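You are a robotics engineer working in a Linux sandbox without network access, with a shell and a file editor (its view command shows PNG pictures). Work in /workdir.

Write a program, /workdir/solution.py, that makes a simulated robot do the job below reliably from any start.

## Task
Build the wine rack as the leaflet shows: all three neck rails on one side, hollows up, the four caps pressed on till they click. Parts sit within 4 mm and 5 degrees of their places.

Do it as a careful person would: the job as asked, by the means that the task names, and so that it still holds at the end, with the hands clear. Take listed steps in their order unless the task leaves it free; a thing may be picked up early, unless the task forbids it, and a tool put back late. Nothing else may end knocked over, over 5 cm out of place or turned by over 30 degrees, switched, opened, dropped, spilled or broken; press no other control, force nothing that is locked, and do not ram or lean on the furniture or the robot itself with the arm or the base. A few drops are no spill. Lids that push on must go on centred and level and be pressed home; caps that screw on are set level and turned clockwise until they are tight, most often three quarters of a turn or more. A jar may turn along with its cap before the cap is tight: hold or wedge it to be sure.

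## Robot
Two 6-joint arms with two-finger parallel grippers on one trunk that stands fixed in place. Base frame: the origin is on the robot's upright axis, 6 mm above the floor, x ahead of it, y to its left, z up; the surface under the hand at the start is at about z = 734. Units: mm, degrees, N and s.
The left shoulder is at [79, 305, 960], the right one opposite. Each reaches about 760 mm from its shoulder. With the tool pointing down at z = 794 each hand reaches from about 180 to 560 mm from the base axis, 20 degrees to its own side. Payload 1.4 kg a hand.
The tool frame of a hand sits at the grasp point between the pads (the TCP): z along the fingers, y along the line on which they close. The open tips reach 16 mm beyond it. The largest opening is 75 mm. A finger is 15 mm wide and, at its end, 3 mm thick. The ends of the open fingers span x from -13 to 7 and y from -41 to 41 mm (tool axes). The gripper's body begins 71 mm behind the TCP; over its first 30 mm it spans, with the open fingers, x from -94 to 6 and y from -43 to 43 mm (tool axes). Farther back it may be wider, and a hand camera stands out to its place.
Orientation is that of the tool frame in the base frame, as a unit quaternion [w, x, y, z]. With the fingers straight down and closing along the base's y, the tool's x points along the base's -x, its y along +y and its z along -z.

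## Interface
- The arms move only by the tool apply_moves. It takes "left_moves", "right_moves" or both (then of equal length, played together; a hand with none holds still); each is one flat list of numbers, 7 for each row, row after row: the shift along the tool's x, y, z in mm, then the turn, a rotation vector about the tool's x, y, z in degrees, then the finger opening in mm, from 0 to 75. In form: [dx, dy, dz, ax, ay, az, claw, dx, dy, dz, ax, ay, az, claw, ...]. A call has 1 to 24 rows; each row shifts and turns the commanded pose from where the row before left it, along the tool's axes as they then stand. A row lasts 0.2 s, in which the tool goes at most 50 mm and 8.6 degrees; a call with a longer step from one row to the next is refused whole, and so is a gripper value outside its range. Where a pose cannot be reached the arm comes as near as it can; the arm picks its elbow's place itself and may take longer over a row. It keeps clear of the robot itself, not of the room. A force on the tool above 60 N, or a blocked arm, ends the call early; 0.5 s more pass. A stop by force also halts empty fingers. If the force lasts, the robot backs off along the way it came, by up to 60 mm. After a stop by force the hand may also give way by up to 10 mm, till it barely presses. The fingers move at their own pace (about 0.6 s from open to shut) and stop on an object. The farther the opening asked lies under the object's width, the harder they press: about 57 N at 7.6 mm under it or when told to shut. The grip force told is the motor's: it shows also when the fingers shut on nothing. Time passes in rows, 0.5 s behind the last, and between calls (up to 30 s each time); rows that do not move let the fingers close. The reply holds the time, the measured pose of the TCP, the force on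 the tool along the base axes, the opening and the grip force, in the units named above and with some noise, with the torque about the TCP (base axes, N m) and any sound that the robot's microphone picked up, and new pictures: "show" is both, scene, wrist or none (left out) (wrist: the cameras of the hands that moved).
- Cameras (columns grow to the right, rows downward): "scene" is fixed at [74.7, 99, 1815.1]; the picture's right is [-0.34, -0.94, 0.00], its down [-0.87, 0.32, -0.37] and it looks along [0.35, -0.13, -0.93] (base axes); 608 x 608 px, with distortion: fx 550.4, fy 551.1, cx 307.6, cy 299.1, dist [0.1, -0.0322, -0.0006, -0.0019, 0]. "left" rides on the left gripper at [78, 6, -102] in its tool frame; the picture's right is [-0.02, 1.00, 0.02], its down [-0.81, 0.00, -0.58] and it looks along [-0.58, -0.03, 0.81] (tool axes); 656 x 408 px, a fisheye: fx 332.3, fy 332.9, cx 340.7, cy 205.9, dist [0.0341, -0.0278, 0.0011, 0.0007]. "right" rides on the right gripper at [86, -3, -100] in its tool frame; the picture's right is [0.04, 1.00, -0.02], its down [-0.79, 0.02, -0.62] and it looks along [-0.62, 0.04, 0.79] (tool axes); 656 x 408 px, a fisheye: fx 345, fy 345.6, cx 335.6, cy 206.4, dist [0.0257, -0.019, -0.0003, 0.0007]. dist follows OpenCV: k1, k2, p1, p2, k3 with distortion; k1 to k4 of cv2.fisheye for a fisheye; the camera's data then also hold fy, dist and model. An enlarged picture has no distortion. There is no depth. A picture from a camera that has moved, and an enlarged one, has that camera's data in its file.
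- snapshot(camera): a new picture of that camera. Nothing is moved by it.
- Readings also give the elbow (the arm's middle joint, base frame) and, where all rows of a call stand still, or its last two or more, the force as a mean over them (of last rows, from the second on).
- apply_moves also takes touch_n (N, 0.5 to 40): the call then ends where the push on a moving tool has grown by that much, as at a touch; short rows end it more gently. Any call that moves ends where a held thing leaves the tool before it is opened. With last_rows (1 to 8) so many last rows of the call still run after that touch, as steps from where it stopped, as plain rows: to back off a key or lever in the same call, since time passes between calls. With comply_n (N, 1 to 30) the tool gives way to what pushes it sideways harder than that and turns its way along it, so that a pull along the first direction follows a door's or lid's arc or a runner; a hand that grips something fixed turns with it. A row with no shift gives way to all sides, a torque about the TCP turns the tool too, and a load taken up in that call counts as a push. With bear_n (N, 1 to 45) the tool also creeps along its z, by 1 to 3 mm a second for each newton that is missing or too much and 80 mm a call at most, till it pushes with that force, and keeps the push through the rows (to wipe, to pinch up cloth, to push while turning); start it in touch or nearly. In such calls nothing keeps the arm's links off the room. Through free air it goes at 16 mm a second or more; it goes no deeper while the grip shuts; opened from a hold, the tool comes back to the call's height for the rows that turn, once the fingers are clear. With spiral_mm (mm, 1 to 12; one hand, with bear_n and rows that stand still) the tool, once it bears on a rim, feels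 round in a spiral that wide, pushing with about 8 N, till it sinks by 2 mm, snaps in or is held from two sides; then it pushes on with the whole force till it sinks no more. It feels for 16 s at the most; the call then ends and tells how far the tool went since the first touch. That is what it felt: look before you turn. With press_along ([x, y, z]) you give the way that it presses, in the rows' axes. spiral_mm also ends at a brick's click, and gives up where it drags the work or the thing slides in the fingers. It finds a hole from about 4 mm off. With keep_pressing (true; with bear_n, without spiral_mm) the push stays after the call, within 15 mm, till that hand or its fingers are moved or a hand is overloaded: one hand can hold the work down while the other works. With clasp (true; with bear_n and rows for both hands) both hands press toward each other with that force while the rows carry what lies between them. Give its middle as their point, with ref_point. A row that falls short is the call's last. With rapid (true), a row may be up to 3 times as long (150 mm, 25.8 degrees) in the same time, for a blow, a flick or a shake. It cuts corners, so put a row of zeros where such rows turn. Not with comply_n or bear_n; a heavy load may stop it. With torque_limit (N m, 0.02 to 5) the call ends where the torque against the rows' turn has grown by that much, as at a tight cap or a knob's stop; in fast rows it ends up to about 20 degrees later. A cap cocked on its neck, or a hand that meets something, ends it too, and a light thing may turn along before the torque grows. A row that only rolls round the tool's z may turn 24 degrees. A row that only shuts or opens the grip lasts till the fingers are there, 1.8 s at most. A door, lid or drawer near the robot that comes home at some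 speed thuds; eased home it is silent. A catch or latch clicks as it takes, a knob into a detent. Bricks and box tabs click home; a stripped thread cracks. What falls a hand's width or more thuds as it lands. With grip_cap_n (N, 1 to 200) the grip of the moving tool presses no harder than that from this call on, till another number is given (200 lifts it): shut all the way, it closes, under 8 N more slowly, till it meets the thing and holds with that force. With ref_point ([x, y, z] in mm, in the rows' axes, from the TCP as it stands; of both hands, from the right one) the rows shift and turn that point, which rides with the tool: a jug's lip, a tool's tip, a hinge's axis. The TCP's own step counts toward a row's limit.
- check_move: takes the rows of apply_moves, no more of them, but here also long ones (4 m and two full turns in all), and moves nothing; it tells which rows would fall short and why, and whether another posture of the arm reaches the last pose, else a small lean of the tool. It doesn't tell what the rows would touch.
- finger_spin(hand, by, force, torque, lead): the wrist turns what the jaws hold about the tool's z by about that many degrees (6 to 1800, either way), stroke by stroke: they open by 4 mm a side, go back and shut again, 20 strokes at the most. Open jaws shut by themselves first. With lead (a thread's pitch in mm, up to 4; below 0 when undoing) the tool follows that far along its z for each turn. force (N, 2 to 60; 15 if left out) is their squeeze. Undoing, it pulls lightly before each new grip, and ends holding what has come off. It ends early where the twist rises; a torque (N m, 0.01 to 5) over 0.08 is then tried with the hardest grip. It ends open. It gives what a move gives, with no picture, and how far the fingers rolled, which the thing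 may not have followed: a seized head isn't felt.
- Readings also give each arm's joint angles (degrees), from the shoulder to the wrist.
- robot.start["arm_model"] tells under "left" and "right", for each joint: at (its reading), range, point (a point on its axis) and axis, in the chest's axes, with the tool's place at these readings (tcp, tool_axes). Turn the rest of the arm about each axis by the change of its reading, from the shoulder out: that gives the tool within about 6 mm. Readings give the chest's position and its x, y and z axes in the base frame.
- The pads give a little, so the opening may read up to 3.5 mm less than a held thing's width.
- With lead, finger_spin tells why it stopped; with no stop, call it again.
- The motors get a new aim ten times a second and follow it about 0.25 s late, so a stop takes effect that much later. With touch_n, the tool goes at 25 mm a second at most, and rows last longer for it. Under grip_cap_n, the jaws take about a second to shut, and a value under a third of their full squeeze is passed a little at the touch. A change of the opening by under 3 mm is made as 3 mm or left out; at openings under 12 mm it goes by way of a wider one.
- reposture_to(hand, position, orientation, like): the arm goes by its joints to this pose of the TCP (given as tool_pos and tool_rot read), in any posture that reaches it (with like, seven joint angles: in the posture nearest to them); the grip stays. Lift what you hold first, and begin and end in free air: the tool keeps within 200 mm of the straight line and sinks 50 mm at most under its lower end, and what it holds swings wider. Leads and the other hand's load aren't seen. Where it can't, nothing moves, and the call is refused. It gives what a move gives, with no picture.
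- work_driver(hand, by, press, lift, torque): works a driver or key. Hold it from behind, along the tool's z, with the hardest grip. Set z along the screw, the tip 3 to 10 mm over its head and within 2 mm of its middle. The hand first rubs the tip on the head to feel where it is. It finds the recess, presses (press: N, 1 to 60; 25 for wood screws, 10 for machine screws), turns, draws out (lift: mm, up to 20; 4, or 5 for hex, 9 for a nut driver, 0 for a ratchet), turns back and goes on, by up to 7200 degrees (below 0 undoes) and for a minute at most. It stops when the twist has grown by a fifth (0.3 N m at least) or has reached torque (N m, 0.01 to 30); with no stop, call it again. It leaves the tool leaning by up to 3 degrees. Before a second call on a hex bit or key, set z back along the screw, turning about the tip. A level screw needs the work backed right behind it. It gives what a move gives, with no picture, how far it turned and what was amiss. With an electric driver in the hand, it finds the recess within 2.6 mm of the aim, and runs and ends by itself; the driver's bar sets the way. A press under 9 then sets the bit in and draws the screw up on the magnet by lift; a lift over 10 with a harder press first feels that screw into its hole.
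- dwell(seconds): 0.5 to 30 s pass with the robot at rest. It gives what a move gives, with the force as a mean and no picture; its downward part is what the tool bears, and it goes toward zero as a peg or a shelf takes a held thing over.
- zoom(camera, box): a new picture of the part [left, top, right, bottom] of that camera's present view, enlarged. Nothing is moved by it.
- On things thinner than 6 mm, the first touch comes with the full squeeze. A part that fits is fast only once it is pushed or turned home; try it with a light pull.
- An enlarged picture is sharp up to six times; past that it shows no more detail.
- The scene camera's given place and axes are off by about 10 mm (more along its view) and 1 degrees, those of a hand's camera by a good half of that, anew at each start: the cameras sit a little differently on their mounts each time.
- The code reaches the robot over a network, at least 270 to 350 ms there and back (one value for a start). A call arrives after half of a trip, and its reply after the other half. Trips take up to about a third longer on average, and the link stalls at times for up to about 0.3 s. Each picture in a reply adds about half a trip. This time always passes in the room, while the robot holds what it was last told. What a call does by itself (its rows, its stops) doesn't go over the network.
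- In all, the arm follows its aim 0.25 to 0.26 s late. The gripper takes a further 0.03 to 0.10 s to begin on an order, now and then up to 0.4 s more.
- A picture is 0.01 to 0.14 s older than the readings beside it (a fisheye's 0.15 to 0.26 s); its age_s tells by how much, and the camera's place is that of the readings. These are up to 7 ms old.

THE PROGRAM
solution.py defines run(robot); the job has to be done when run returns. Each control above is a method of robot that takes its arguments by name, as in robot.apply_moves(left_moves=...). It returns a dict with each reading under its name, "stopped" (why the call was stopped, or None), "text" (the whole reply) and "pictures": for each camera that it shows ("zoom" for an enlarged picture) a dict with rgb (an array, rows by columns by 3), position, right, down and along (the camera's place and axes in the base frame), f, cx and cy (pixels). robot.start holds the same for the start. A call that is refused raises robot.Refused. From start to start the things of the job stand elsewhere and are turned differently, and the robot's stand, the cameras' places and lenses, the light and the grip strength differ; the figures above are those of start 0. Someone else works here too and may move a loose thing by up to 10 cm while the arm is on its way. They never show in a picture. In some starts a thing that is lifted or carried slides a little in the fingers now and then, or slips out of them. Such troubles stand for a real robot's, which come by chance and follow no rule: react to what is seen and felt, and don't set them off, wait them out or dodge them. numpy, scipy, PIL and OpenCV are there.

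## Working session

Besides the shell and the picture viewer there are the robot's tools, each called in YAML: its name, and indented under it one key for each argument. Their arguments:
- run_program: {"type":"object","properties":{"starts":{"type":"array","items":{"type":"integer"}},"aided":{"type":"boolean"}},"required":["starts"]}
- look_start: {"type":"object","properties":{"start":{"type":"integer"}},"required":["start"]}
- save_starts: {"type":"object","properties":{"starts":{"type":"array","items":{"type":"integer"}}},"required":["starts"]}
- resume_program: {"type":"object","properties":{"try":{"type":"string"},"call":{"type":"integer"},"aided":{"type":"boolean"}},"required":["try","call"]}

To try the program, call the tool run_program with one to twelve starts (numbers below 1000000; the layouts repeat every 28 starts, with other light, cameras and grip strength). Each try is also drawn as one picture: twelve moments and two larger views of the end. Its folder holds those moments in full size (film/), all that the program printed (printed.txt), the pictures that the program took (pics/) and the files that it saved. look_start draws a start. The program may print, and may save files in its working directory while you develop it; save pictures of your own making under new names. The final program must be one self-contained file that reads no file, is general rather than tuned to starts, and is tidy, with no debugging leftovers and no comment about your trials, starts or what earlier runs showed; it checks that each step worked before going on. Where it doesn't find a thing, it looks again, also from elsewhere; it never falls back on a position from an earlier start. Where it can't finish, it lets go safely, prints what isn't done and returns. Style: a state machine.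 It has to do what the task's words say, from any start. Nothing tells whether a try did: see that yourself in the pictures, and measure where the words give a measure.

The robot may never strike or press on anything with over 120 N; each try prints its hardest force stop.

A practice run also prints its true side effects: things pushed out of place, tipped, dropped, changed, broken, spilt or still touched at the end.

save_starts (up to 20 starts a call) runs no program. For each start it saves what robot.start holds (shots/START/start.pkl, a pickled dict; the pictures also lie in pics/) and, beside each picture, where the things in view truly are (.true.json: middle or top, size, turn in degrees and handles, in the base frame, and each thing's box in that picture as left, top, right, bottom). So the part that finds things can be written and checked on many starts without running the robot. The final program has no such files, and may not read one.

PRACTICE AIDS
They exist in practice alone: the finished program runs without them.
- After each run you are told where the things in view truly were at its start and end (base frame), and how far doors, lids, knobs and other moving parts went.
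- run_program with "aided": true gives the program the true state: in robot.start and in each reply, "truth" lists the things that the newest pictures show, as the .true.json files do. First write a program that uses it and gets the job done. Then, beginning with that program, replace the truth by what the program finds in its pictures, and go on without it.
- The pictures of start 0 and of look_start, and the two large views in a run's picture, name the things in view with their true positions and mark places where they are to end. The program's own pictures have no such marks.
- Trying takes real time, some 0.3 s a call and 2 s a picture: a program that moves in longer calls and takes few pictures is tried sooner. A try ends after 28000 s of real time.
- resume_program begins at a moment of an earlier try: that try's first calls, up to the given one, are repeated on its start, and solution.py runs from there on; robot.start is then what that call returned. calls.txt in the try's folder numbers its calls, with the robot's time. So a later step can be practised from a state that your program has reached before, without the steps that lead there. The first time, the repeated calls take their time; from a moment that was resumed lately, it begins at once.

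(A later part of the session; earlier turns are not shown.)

run_program:
  starts: [144,163]

```text
start 144: the program ran to its end; ended at 110 s after 39 calls; force stops 0; side effects: none; picture: runs/026_start144/film.png
truly, at the start (base frame, mm): wine rack base middle [421.0, 178.0, 773.0], turned -4.0 degrees; neck rail middle [314.0, 458.0, 751.0], turned -101.0 degrees; bottle rail middle [510.0, 455.0, 751.0], turned -102.0 degrees; rack upright middle [473.0, -35.0, 807.0], turned -32.0 degrees; rack upright middle [480.0, -77.0, 807.0], turned 158.0 degrees; rack upright middle [449.0, -135.0, 807.0], turned -48.0 degrees; rack upright middle [439.0, -214.0, 807.0], turned 141.0 degrees; neck rail middle [392.0, 481.0, 751.0], turned -103.0 degrees; bottle rail middle [577.0, 446.0, 751.0], turned -90.0 degrees; rack upright middle [546.0, -61.0, 807.0], turned -101.0 degrees; rack upright middle [541.0, -98.0, 807.0], turned -37.0 degrees; rack upright middle [511.0, -187.0, 807.0], turned 109.0 degrees; rack upright middle [508.0, -243.0, 807.0], turned 8.0 degrees; neck rail middle [461.0, 442.0, 751.0], turned -100.0 degrees; bottle rail middle [655.0, 555.0, 751.0], turned 81.0 degrees; side tie middle [357.0, 25.0, 740.0], turned -177.0 degrees
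truly, at the end (base frame, mm): wine rack base middle [421.0, 178.0, 773.0], turned -4.0 degrees; neck rail middle [314.0, 458.0, 751.0], turned -101.0 degrees; bottle rail middle [510.0, 455.0, 751.0], turned -102.0 degrees; rack upright middle [473.0, -35.0, 807.0], turned -32.0 degrees; rack upright middle [480.0, -77.0, 807.0], turned 158.0 degrees; rack upright middle [449.0, -135.0, 807.0], turned -48.0 degrees; rack upright middle [439.0, -214.0, 807.0], turned 141.0 degrees; neck rail middle [392.0, 481.0, 751.0], turned -103.0 degrees; bottle rail middle [577.0, 446.0, 751.0], turned -90.0 degrees; rack upright middle [546.0, -61.0, 807.0], turned -101.0 degrees; rack upright middle [541.0, -98.0, 807.0], turned -37.0 degrees; rack upright middle [511.0, -187.0, 807.0], turned 109.0 degrees; rack upright middle [508.0, -243.0, 807.0], turned 8.0 degrees; neck rail middle [461.0, 442.0, 751.0], turned -100.0 degrees; bottle rail middle [655.0, 555.0, 751.0], turned 81.0 degrees; side tie middle [357.0, 25.0, 740.0], turned -177.0 degrees

start 163: the program ran to its end; ended at 110 s after 39 calls; force stops 0; side effects: none; picture: runs/026_start163/film.png
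truly, at the start (base frame, mm): wine rack base middle [531.0, 77.0, 776.0], turned 92.0 degrees; neck rail middle [245.0, 303.0, 753.0], turned 99.0 degrees; bottle rail middle [415.0, 431.0, 753.0], turned -80.0 degrees; rack upright middle [567.0, -119.0, 813.0], turned 57.0 degrees; rack upright middle [559.0, -164.0, 813.0], turned 29.0 degrees; rack upright middle [568.0, -266.0, 813.0], turned 80.0 degrees; rack upright middle [562.0, -314.0, 813.0], turned -87.0 degrees; neck rail middle [545.0, 444.0, 753.0], turned -89.0 degrees; bottle rail middle [499.0, 386.0, 753.0], turned -91.0 degrees; rack upright middle [636.0, -121.0, 813.0], turned -161.0 degrees; rack upright middle [621.0, -202.0, 813.0], turned -163.0 degrees; rack upright middle [633.0, -251.0, 813.0], turned 14.0 degrees; rack upright middle [628.0, -293.0, 813.0], turned -142.0 degrees; neck rail middle [375.0, 410.0, 753.0], turned -81.0 degrees; bottle rail middle [292.0, 395.0, 753.0], turned -84.0 degrees; side tie middle [350.0, -259.0, 741.0], turned -88.0 degrees
truly, at the end (base frame, mm): wine rack base middle [531.0, 77.0, 776.0], turned 92.0 degrees; neck rail middle [245.0, 303.0, 753.0], turned 99.0 degrees; bottle rail middle [415.0, 431.0, 753.0], turned -80.0 degrees; rack upright middle [567.0, -119.0, 813.0], turned 57.0 degrees; rack upright middle [559.0, -164.0, 813.0], turned 29.0 degrees; rack upright middle [568.0, -266.0, 813.0], turned 80.0 degrees; rack upright middle [562.0, -314.0, 813.0], turned -87.0 degrees; neck rail middle [545.0, 444.0, 753.0], turned -89.0 degrees; bottle rail middle [499.0, 386.0, 753.0], turned -91.0 degrees; rack upright middle [636.0, -121.0, 813.0], turned -161.0 degrees; rack upright middle [621.0, -202.0, 813.0], turned -163.0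 degrees; rack upright middle [633.0, -251.0, 813.0], turned 14.0 degrees; rack upright middle [628.0, -293.0, 813.0], turned -142.0 degrees; neck rail middle [375.0, 410.0, 753.0], turned -81.0 degrees; bottle rail middle [292.0, 395.0, 753.0], turned -84.0 degrees; side tie middle [350.0, -259.0, 741.0], turned -88.0 degrees
```

```bash
cd /workdir; ls; ls src dev runs | head -150; wc -l src/*
```

```text
dev
pics
runs
shots
solution.py
src
start0
v
dev:
V005.pkl
V005b.pkl
ba0.py
build.py
cal1.pkl
cal12.pkl
cal17.pkl
cal8.pkl
debug_tail.py
e1.py
e2.py
ed.py
fit0.py
head2.py
kin.py
mont.py
parts1.pkl
parts12.pkl
parts17.pkl
parts8.pkl
probe_arm.py
probe_col.py
probe_head.py
rt.py
seg.sh
sol.py
soldbg.py
src_024
src_025
sumr.sh
t1.py
t10.py
t11.py
t12.py
t13.py
t14.py
t15.py
t16.py
t17.py
t18.py
t19.py
t2.py
t20.py
t21.py
t22.py
t23.py
t24.py
t24b.py
t24c.py
t25.py
t26.py
t27.py
t28.py
t29.py
t3.py
t30.py
t31.py
t32.py
t33.py
t34.py
t35.py
t36.py
t36s.py
t37.py
t38.py
t39.py
t4.py
t40.py
t41.py
t42.py
t43.py
t44.py
t5.py
t6.py
t7.py
t8.py
t9.py
tools.py
world0.pkl
world1.pkl
world12.pkl
world14.pkl
world17.pkl
world19.pkl
world2.pkl
world23.pkl
world26.pkl
world3.pkl
world4.pkl
world5.pkl
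world6.pkl
world7.pkl
world8.pkl
world9.pkl
x1.py
x2.py
x_sweep.py

runs:
003_start16
005_start16
006_start16
007_start1
007_start12
007_start17
007_start8
008_start0
008_start1
008_start12
008_start14
008_start17
008_start19
008_start2
008_start23
008_start26
008_start7
009_start28
009_start29
009_start30
009_start31
009_start32
009_start33
009_start34
009_start35
009_start36
009_start37
010_start1
010_start17
010_start3
011_start1
012_start0
012_start14
012_start17
012_start19
012_start23
012_start26
012_start3
012_start6
012_start7
012_start8
013_start0
013_start1
013_start2
014_start0
015_start0
015_start2
016_start0
016_start2
017_start12
   19 src/00_head.py
  146 src/10_geometry.py
  176 src/20_shapes.py
  116 src/30_view.py
  338 src/40_world.py
  215 src/50_find.py
  414 src/60_plan.py
  109 src/70_arms.py
  390 src/80_job.py
 1923 total
```

```bash
cd /workdir; cat src/00_head.py src/10_geometry.py src/20_shapes.py src/30_view.py
```

```text
"""Builds the wine rack of the leaflet with two soft arms and their hand cameras.

Outlines of the parts are fitted to the hand cameras' pictures. One Kalman filter holds
the places of all parts together with the errors of the arms' own readings, so every
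picture sharpens both. A state machine (Job) works through the leaflet part by part.
Units are mm, degrees and N; poses are 4 x 4 matrices in the robot's base frame.
"""
import copy
import itertools
from collections import Counter
from dataclasses import dataclass
from functools import cached_property

import cv2
import numpy as np
from scipy import ndimage
from scipy.optimize import linear_sum_assignment
from scipy.sparse.csgraph import dijkstra
from scipy.spatial.transform import Rotation
# ---------------------------------------------------------------- rigid motions

X, Y, Z = np.eye(3)
RAD = np.pi / 180
inv = np.linalg.inv


def norm(v):
    return np.linalg.norm(v, axis=-1)


def unit(v):
    return v / (norm(v)[..., None] + 1e-12)


def wrap(angle):
    return (angle + 180) % 360 - 180


def shift(x=0., y=0., z=0.):
    """Translation; arrays give a stack of poses."""
    p = np.stack(np.broadcast_arrays(x, y, z), -1)
    T = np.tile(np.eye(4), p.shape[:-1] + (1, 1))
    T[..., :3, 3] = p
    return T


def turn(axis, angle):
    """Rotation about 'x', 'y' or 'z'; an array of angles gives a stack of poses."""
    i, j = {'x': (1, 2), 'y': (2, 0), 'z': (0, 1)}[axis]
    c, s = np.cos(np.radians(angle)), np.sin(np.radians(angle))
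    T = np.tile(np.eye(4), np.shape(angle) + (1, 1))
    T[..., i, i], T[..., i, j], T[..., j, i], T[..., j, j] = c, -s, s, c
    return T


def twist(v):
    """Pose from a shift and a rotation vector."""
    T = shift(*v[:3])
    T[:3, :3] = Rotation.from_rotvec(v[3:], degrees=True).as_matrix()
    return T


def untwist(T):
    return np.r_[T[:3, 3], Rotation.from_matrix(T[:3, :3]).as_rotvec(degrees=True)]


def carry(T, points):
    """The points moved by a pose, or by each of a stack of poses."""
    origin = T[:3, 3] if T.ndim == 2 else T[..., None, :3, 3]
    return np.asarray(points, float) @ np.swapaxes(T[..., :3, :3], -1, -2) + origin


def between(a, b, step):
    """Poses on the straight way from a (left out) to b, at most step mm or step / 5 degrees apart."""
    motion = untwist(inv(a) @ b)
    n = int(max(norm(motion[:3]), 5 * norm(motion[3:])) / step) + 1
    return [a @ twist(motion * (i + 1) / n) for i in range(n)]


def heading(T):
    return np.degrees(np.arctan2(T[..., 1, 0], T[..., 0, 0]))


def scaled(T, scale):
    return shift(*(scale - 1) * T[:3, 3]) @ T


def adjoint(T):
    """Maps a small motion in the frame T (mm, degrees) to a screw of the base frame."""
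    R, A = T[:3, :3], np.zeros((6, 6))
    A[:3, :3], A[3:, 3:] = R, R * RAD
    A[:3, 3:] = np.cross(T[:3, 3], R.T).T * RAD
    return A


def grid(*axes):
    """All combinations of the given values, as one flat array for each axis."""
    return [a.ravel() for a in np.meshgrid(*axes, indexing='ij')]


def in_batches(function, items, size):
    """Applies a function to an array bit by bit, which saves memory."""
    return np.concatenate([[]] + [function(items[i:i + size]) for i in range(0, len(items), size)])


# ---------------------------------------------------------------- arm kinematics

SIDES, OTHER = {'left': 1, 'right': -1}, {'left': 'right', 'right': 'left'}
FOOT = {side: np.array([60., 300 * sign, 960]) for side, sign in SIDES.items()}
SHOULDER, UPPER_ARM, FOREARM, CRANK, WRIST = 20., 264., 252.24, 13.76, 74.
TOOL = np.array([44., 0, 166.3])
JOINT_LOW = np.array([-148., -88, 27, -88, -88, -118])
JOINT_HIGH = np.array([148., 118, 175, 88, 88, 118])
LINK_WEIGHTS = np.array([13.7, 9.8, 4.9, 9.8])
JOINT_TRAVEL = np.array([7, 7, 6, 4, 3, 2])     # about how many mm a degree of each joint moves the hand


def joints_for(side, T):
    """Joint angles that put the tool at T; NaN where the arm is too short."""
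    wrist = T[..., :3, 3] - T[..., :3, :3] @ TOOL - FOOT[side]
    azimuth = np.degrees(np.arctan2(wrist[..., 1], wrist[..., 0]))
    L = turn('z', -azimuth) @ T
    pitch = np.arctan2(L[..., 0, 2], L[..., 2, 2]) % (2 * np.pi)
    c, s = np.cos(pitch), np.sin(pitch)
    sway = np.arcsin(np.clip(L[..., 1, 2], -1, 1))
    roll = np.arctan2(s * L[..., 2, 1] - c * L[..., 0, 1], c * L[..., 0, 0] - s * L[..., 2, 0])
    r, z = norm(wrist[..., :2]) - SHOULDER - WRIST * s, wrist[..., 2] - WRIST * c
    cosine = (r * r + z * z - UPPER_ARM ** 2 - FOREARM ** 2) / (2 * UPPER_ARM * FOREARM)
    bend = np.arccos(np.where(np.abs(cosine) <= 1, cosine, np.nan))
    lift = np.arctan2(r, z) - np.arctan2(FOREARM * np.sin(bend), UPPER_ARM + FOREARM * np.cos(bend))
    elbow = bend + CRANK * RAD
    return np.degrees(np.stack([azimuth * RAD, lift, elbow, pitch - lift - elbow, -sway, roll], -1))


def links_at(side, q):
    """The frames of the six joints and of the tool for the joint angles q."""
    q = np.moveaxis(q, -1, 0)
    steps = [shift(*FOOT[side]) @ turn('z', q[0]), shift(SHOULDER) @ turn('y', q[1]),
             shift(z=UPPER_ARM) @ turn('y', q[2] - CRANK), shift(z=FOREARM) @ turn('y', q[3] + CRANK),
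             shift(z=WRIST) @ turn('x', q[4]), turn('z', q[5]), shift(*TOOL)]
    return list(itertools.accumulate(steps, np.matmul))


def joint_axes(links):
    """A point on the axis of each joint, and the directions of these axes."""
    return (np.array([T[..., :3, 3] for T in links[:6]]),
            np.array([T[..., :3, i] for T, i in zip(links, (2, 1, 1, 1, 0, 2))]))


def weight_torques(side, q):
    """What the arm's own weight puts on joints 2 to 5, in N m."""
    points, axes = joint_axes(links_at(side, q))
    masses = np.array([points[1:3].mean(0), points[2:4].mean(0), points[4], points[4] + 60 * axes[5]])
    levers = [np.cross(masses[j - 1:] - points[j], axes[j])[..., 2] / 1000 for j in range(1, 5)]
    return np.stack([np.tensordot(LINK_WEIGHTS[j:], lever, 1) for j, lever in enumerate(levers)], -1)


def joint_room(q):
    """Degrees left to the nearest joint limit; negative if out of reach."""
    return np.nan_to_num(np.minimum(q - JOINT_LOW, JOINT_HIGH - q).min(-1), nan=-90)


def tool_pose(x, y, z, yaw=0., tilt=0.):
    """Fingers down, the camera looking toward yaw, then the tips swung that way by tilt."""
    return shift(x, y, z) @ turn('z', yaw) @ turn('y', 180 - tilt)
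# ---------------------------------------------------------------- shapes
# An edge is sampled in short pieces: [middle, direction times length, normal, normal].
# The normals are those of the two faces that meet there, times the faces' widths.

def straight_edge(a, b, normal_1, normal_2, step=6):
    a, b = np.asarray(a, float), np.asarray(b, float)
    n = max(1, round(norm(b - a) / step))
    return [[a + (i + .5) / n * (b - a), (b - a) / n, normal_1, normal_2] for i in range(n)]


def round_edge(centre, radius, normal_1, normal_2, n=18):
    """A level circle; its normals are given as (outward, upward)."""
    spokes = turn('z', np.arange(n) * 360 / n)[:, :3, 0]
    return [[centre + radius * u, np.cross(Z, u) * 2 * np.pi * radius / n,
             normal_1[0] * u + normal_1[1] * Z, normal_2[0] * u + normal_2[1] * Z] for u in spokes]


def outside(excess):
    """Signed distance to a box, from a point's excess over it along each axis."""
    return norm(np.maximum(excess, 0)) + np.minimum(excess.max(-1), 0)


class Bar:
    """A flat-bottomed solid along x whose top follows the heights zs."""

    def __init__(self, xs, zs, width):
        self.xs, self.zs = np.array(xs, float), np.array(zs, float)
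        self.low = np.array([xs[0], -width / 2, 0])
        self.high = np.array([xs[-1], width / 2, max(zs)])
        corners = np.c_[np.r_[xs[0], xs, xs[-1]], np.zeros(len(xs) + 2), np.r_[0, zs, 0]]
        sides = np.roll(corners, -1, 0) - corners
        normals, half = np.cross(sides, Y), width / 2 * Y
        self.edges = []
        for i, (corner, side, normal) in enumerate(zip(corners, sides, normals)):
            for out in (half, -half):
                self.edges += straight_edge(corner + out, corner + side + out,
                                            unit(normal) * width, unit(out) * min(zs))
            if unit(normal) @ unit(normals[i - 1]) < .85:
                self.edges += straight_edge(corner - half, corner + half, unit(normal) * min(zs),
                                            unit(normals[i - 1]) * min(zs), 4 + width / 100)

    def hides(self, points, rays, reach):
        a, b = (self.low - points) / rays, (self.high - points) / rays
        enter = np.maximum(np.minimum(a, b).max(1), 1)
        leave = np.minimum(np.maximum(a, b).min(1), reach)
        hit = enter < leave
        inner = points[hit, None] + rays[hit, None] * np.linspace(enter[hit], leave[hit], 9).T[..., None]
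        hit[hit] = (inner[..., 2] < np.interp(inner[..., 0], self.xs, self.zs)).any(1)
        return hit

    def distance(self, points):
        return outside(np.maximum(self.low - points, points - self.high))


class Rod:
    """An upright round solid with a profile of (radius, height) that narrows at the top.

    A small crease says that its circles show only where they bound it.
    """

    def __init__(self, profile, x=0, y=0, crease=1., facets=24):
        self.axis, profile = np.array([x, y, 0.]), np.array(profile, float)
        self.radius, self.bottom, self.top = profile[:, 0].max(), profile[0, 1], profile[-1, 1]
        self.foot, self.shoulder = profile[profile[:, 0] == self.radius, 1]
        sides = np.diff(profile, axis=0)
        normals = np.vstack([[0, -20], np.c_[sides[:, 1], -sides[:, 0]], [0, profile[-1, 0]]])
        self.edges = []
        for (radius, z), below, above in zip(profile, normals, normals[1:]):
            self.edges += round_edge(self.axis + z * Z, radius, crease * below, crease * above)
        for a, b, normal in zip(profile, profile[1:], unit(normals[1:]) / 100):
            for angle in np.arange(facets) * 360 / facets:
                here, before, after = (np.array([turn('z', angle + k * 180 / facets)[:3, 0], Z])
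                                       for k in (0, -1, 1))
                self.edges += straight_edge(self.axis + a @ here, self.axis + b @ here,
                                            normal @ before, normal @ after, 5)

    def hides(self, points, rays, reach):
        points = points - self.axis
        a, b = (self.foot - points[:, 2]) / rays[:, 2], (self.shoulder - points[:, 2]) / rays[:, 2]
        enter, leave = np.maximum(np.minimum(a, b), .7), np.minimum(np.maximum(a, b), reach)
        nearest = np.clip(-(points * rays)[:, :2].sum(1) / (rays ** 2)[:, :2].sum(1), enter, leave)
        return (enter < leave) & (norm((points + rays * nearest[:, None])[:, :2]) < .98 * self.radius)

    def distance(self, points):
        z = points[..., 2]
        return outside(np.stack([norm((points - self.axis)[..., :2]) - self.radius,
                                 np.maximum(self.bottom - z, z - self.top)], -1))


class Shape:
    """A part at its nominal size; the origin is the middle of its underside."""

    def __init__(self, size, solids, holes=()):
        self.size, self.solids = np.array(size, float), solids
        self.box = np.transpose(grid((-.5, .5), (-.5, .5), (0, 1))) * size
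        rims = [round_edge(np.array([x, 0, size[2] - 1.2]), 6.2, (0, 8), (0, 8)) for x in holes]
        self.edges = np.concatenate([solid.edges for solid in solids] + rims)


PEG_X, PEG_Y, PEG_RADIUS, PEG_LENGTH = 112., 80., 6., 58.
BOARD, RAIL, SLEEVE, TIE, CAP = 18., 34., 70., 12., 22.
CORNERS = [(i * PEG_X, j * PEG_Y) for i in (-1, 1) for j in (-1, 1)]


def peg(foot, x=0, y=0):
    top = foot + PEG_LENGTH
    return Rod([(PEG_RADIUS, foot), (PEG_RADIUS, top - 1.8), (PEG_RADIUS - 1.8, top)], x, y)


def rail(radius, depth):
    """A rail with two round hollows of this radius and depth."""
    x = radius * np.sin(np.linspace(-1, 1, 11) * np.arccos(1 - depth / radius))
    z = RAIL - depth + radius - np.sqrt(radius ** 2 - x ** 2)
    bar = Bar(np.r_[-130, x - 50, x + 50, 130], np.r_[RAIL, z, z, RAIL], 22)
    return Shape((260, 22, RAIL), [bar], (-PEG_X, PEG_X))


RAILS, UPRIGHTS = ('neck rail', 'bottle rail'), ('lower upright', 'upper upright')
BARS, ROUND = (*RAILS, 'side tie'), (*UPRIGHTS, 'cap')
KIT = {'base': 1, **dict.fromkeys(RAILS, 3), **dict.fromkeys(UPRIGHTS, 4), 'side tie': 2, 'cap': 4}
SHAPES = {
    'base': Shape((270, 194, BOARD + PEG_LENGTH), [Bar((-134.5, 134.5), (17.5, 17.5), 193)]
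                  + [peg(BOARD, x, y) for x, y in CORNERS]),
    'neck rail': rail(17, 10),
    'bottle rail': rail(40, 16),
    **dict.fromkeys(UPRIGHTS, Shape((22, 22, SLEEVE + PEG_LENGTH),
                                    [Rod([(10.9, 0), (10.9, SLEEVE - 1), (9.9, SLEEVE)]), peg(SLEEVE)])),
    'side tie': Shape((194, 22, TIE), [Bar((-97, 97), (TIE, TIE), 22)], (-PEG_Y, PEG_Y)),
    'cap': Shape((26, 26, CAP), [Rod([(10.6, 0), (12.75, 4), (12.75, 15), (6, CAP)], crease=.001)]),
}


@dataclass(eq=False)
class Seat:
    """A place in the rack: its pose in the base's frame, and how far the pegs stand above that."""
    kind: str
    anchor: np.ndarray
    depth: float
    part: object = None


def leaflet():
    """The steps of the leaflet in their order, each a list of seats."""
    steps, stub = [], PEG_LENGTH - RAIL
    for tier, z in enumerate(BOARD + (RAIL + SLEEVE) * np.arange(3)):
        if tier:
            steps.append([Seat(UPRIGHTS[tier - 1], shift(x, y, z - SLEEVE), stub) for x, y in CORNERS])
        steps.append([Seat(kind, shift(0, y, z), PEG_LENGTH) for kind, y in zip(RAILS, (-PEG_Y, PEG_Y))])
    steps.append([Seat('side tie', shift(x, 0, z + RAIL) @ turn('z', 90), stub) for x in (-PEG_X, PEG_X)])
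    return steps + [[Seat('cap', shift(x, y, z + RAIL + TIE), stub - TIE) for x, y in CORNERS]]


# The shelf and the pedestals that the arms stand on.
SHELF, SHELF_PLACE = Bar((-140, 156), (60, 60), 920), np.array([0, 0, 812.])
PEDESTALS = [Rod([(60, 872), (60, 1020)], *foot[:2]) for foot in FOOT.values()]

# Balls that fill the upper arm, the forearm and the wrist: x, y, z and radius in the frame of each link.
ARM_BALLS = {1: [(0, 0, z, 42) for z in (0, 53, 106, 159, 212)],
             2: [(0, 0, 0, 50), (-25, 0, 55, 48), (-18, 0, 110, 40), (-10, 0, 160, 38), (0, 0, 210, 40)],
             3: [(0, 0, 0, 46), (0, 0, 40, 38), (-62, 0, 50, 38), (-62, 0, 78, 38)]}

# Cross-sections of a finger in the tool frame: z, front x, rear x, thickness.
FINGER = np.array([[16, 6, -5, 3], [-13.8, 6, -32, 8], [-36, 6, -60, 17], [-50, 6, -97, 23], [-90, 6, -97, 26]])


def finger_corners(sign, gap):
    """For each cross-section: inner front, inner rear, outer rear and outer front corner."""
    return np.array([[(x, sign * (gap / 2 + y), z) for x, y in ((front, 0), (rear, 0), (rear, thick), (front, thick))]
                     for z, front, rear, thick in FINGER])


def finger_edges(gap):
    """The edges that bound the fingers as their own camera sees them."""
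    lines = np.array([[(5.6, 2.39, 16), (5.72, 7.67, -13.8)], [(5.72, 7.67, -13.8), (5.9, 19.35, -42)],
                      [(-2.9, -.71, 16), (-55.2, 2.47, -42)]]) + gap / 2 * Y
    return np.concatenate([straight_edge(a, b, X, -X, 3)[1:-1] for a, b in np.r_[lines, lines * (1, -1, 1)]])
# ---------------------------------------------------------------- pictures

def read_pose(reply, side):
    T = shift(*reply[side + '_tool_pos'])
    T[:3, :3] = Rotation.from_quat(np.roll(reply[side + '_tool_rot'], -1)).as_matrix()
    return T


class View:
    """A picture of a hand camera, with the hand's readings at that time."""

    def __init__(self, side, picture, reply):
        self.side, self.rgb = side, picture['rgb']
        self.reading, self.gap = read_pose(reply, side), reply[side + '_finger_gap']
        self.focal = np.array([picture['f'], picture.get('fy', picture['f'])])
        self.centre = np.array([picture['cx'], picture['cy']])
        self.size = np.array(self.rgb.shape[1::-1])
        self.fisheye = np.r_[picture['dist'][::-1], 1] if picture.get('model') == 'fisheye' else None
        self.pose = shift(*picture['position'])
        self.pose[:3, :3] = Rotation.from_matrix(
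            np.c_[picture['right'], picture['down'], picture['along']]).as_matrix()
        self.open = np.ones(self.rgb.shape[:2], bool)
        self.bare = None

    def pixels(self, points):
        """Where points of the camera's frame show in the picture."""
        if self.fisheye is None:
            return points[..., :2] / np.maximum(points[..., 2:], 1) * self.focal + self.centre
        r = norm(points[..., :2]) + 1e-9
        angle = np.minimum(np.arctan2(r, points[..., 2]), 1.5)
        stretch = angle * np.polyval(self.fisheye, angle ** 2) / r
        return points[..., :2] * stretch[..., None] * self.focal + self.centre

    def project(self, points):
        return self.pixels(carry(inv(self.pose), points))

    def lookup(self, image, uv, *layer):
        """Values of a map over the picture at the pixels uv; zero outside."""
        inside = ((uv >= 0) & (uv <= self.size - 1)).all(-1)
        i = np.clip(uv + .5, 0, self.size - 1).astype(int)
        return image[(*layer, i[..., 1], i[..., 0])] * inside

    def mask_hand(self, mount):
        """Closes the pixels that show the hand itself or lie outside the lens."""
        closed = np.zeros(self.open.shape, np.uint8)
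        half = max(45, self.gap / 2 + 27)
        pieces = [np.transpose(grid((6, -90), (-half, half), (-62, -95)))]
        for sign in (-1, 1):
            corners = finger_corners(sign, self.gap)
            pieces += [corners[i:i + 2].reshape(-1, 3) for i in range(len(FINGER) - 1)]
        for corners in pieces:
            points = np.linspace(corners[:, None], corners[None], 5).reshape(-1, 3)
            uv = np.clip(self.pixels(carry(inv(mount), points)), -2e4, 2e4)
            cv2.fillConvexPoly(closed, cv2.convexHull(uv.round().astype(np.int32)), 1)
        if self.fisheye is not None:
            regions, _ = ndimage.label(self.rgb.max(2) < 6)
            closed[np.isin(regions, regions[[0, 0, -1, -1], [0, -1, 0, -1]]) & (regions > 0)] = 1
        self.open = cv2.distanceTransform(1 - closed, cv2.DIST_L2, 3) > self.focal[0] / 85
        self.open[:3] = self.open[-3:] = self.open[:, :3] = self.open[:, -3:] = False

    def colour(self):
        """Brightness and two colour differences, weighted for finding edges."""
        r, g, b = np.moveaxis(self.rgb.astype(np.float32), 2, 0)
        return np.dstack([.35 * r + .5 * g + .15 * b, 1.5 * (r - g), .7 * (g - b)])

    def redness(self):
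        smooth = cv2.GaussianBlur(self.rgb.astype(np.float32), (0, 0), .8) + 6
        return np.log(smooth[..., 0] / smooth[..., 1])

    @cached_property
    def edge_maps(self):
        """How well each pixel lies on an edge of each of 8 directions: sharp, and smeared."""
        smooth = cv2.GaussianBlur(self.colour(), (0, 0), .7)
        gx, gy = cv2.Sobel(smooth, -1, 1, 0) / 8, cv2.Sobel(smooth, -1, 0, 1) / 8
        xx, xy, yy = (gx * gx).sum(2), (gx * gy).sum(2), (gy * gy).sum(2)
        sharp, smeared, width = [], [], max(2, self.focal[0] / 250)
        for c, s in turn('z', np.arange(8) * 22.5)[:, :2, 0].astype(np.float32):
            along = np.abs(c * c * xx + 2 * c * s * xy + s * s * yy)
            edge = np.maximum(np.sqrt(np.abs(xx + yy - along)) - 1.5 * np.sqrt(along), 0) ** 2
            edge = (255 * edge / (edge + 16)).astype(np.uint8) * self.open
            sharp.append(edge)
            smeared.append(cv2.GaussianBlur(cv2.dilate(cv2.blur(edge, (2, 2)), np.ones((5, 5))), (0, 0), width))
        return np.array(sharp), np.array(smeared)

    def edge_support(self, uv, direction, smeared=False):
        layer = np.round(np.arctan2(direction[..., 1], direction[..., 0]) * 8 / np.pi).astype(int) % 8
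        return self.lookup(self.edge_maps[smeared], uv, layer) / 255

    def edges_across(self, uv, direction, reach, keep=5):
        """The clearest edges on a line across each outline piece: offsets, and trust from 0 to 1."""
        normal = direction[:, ::-1] * (-1, 1)
        steps = np.arange(-reach - 2, reach + 2.1, .5)
        line = uv[:, None] + steps[:, None] * normal[:, None]
        spacing, colour = max(1, self.focal[0] / 500), self.colour()
        profile = np.mean([cv2.remap(colour, (line + k * spacing * direction[:, None]).astype(np.float32), None,
                                     cv2.INTER_CUBIC, borderMode=cv2.BORDER_REPLICATE) for k in range(-2, 3)], 0)
        slope = 2 * norm(ndimage.gaussian_filter1d(profile, 1.4, axis=1, order=1))
        before, here, after = slope[:, 3:-5], slope[:, 4:-4], slope[:, 5:-3]
        peak = (here > before) & (here >= after) & (here > 1.5)
        offset = steps[4:-4] + peak * .25 * (before - after) / np.minimum(before - 2 * here + after, -1e-6)
        best = np.argsort(-(peak * here), axis=1)[:, :keep]
        trust = peak * here ** 2 / (here ** 2 + 20)
        return np.take_along_axis(offset, best, 1), np.take_along_axis(trust, best, 1)


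def visible_pieces(edges, eyes, focal):
    """Which edge pieces show from each eye (in the shape's frame), and which of them bound it."""
    a, b = (eyes @ edges[:, k].T - (edges[:, 0] * edges[:, k]).sum(1) for k in (2, 3))
    bounding = a * b < 0
    return bounding | (np.minimum(a, b) * focal > 2.5 * (eyes ** 2).sum(-1)[..., None]), bounding


def hidden_by(solids, eye, points):
    """Which points lie behind the solids, all in the solids' frame."""
    rays, reach = unit(eye - points) + 1e-9, norm(eye - points)
    return np.any([solid.hides(points, rays, reach) for solid in solids], 0)
```

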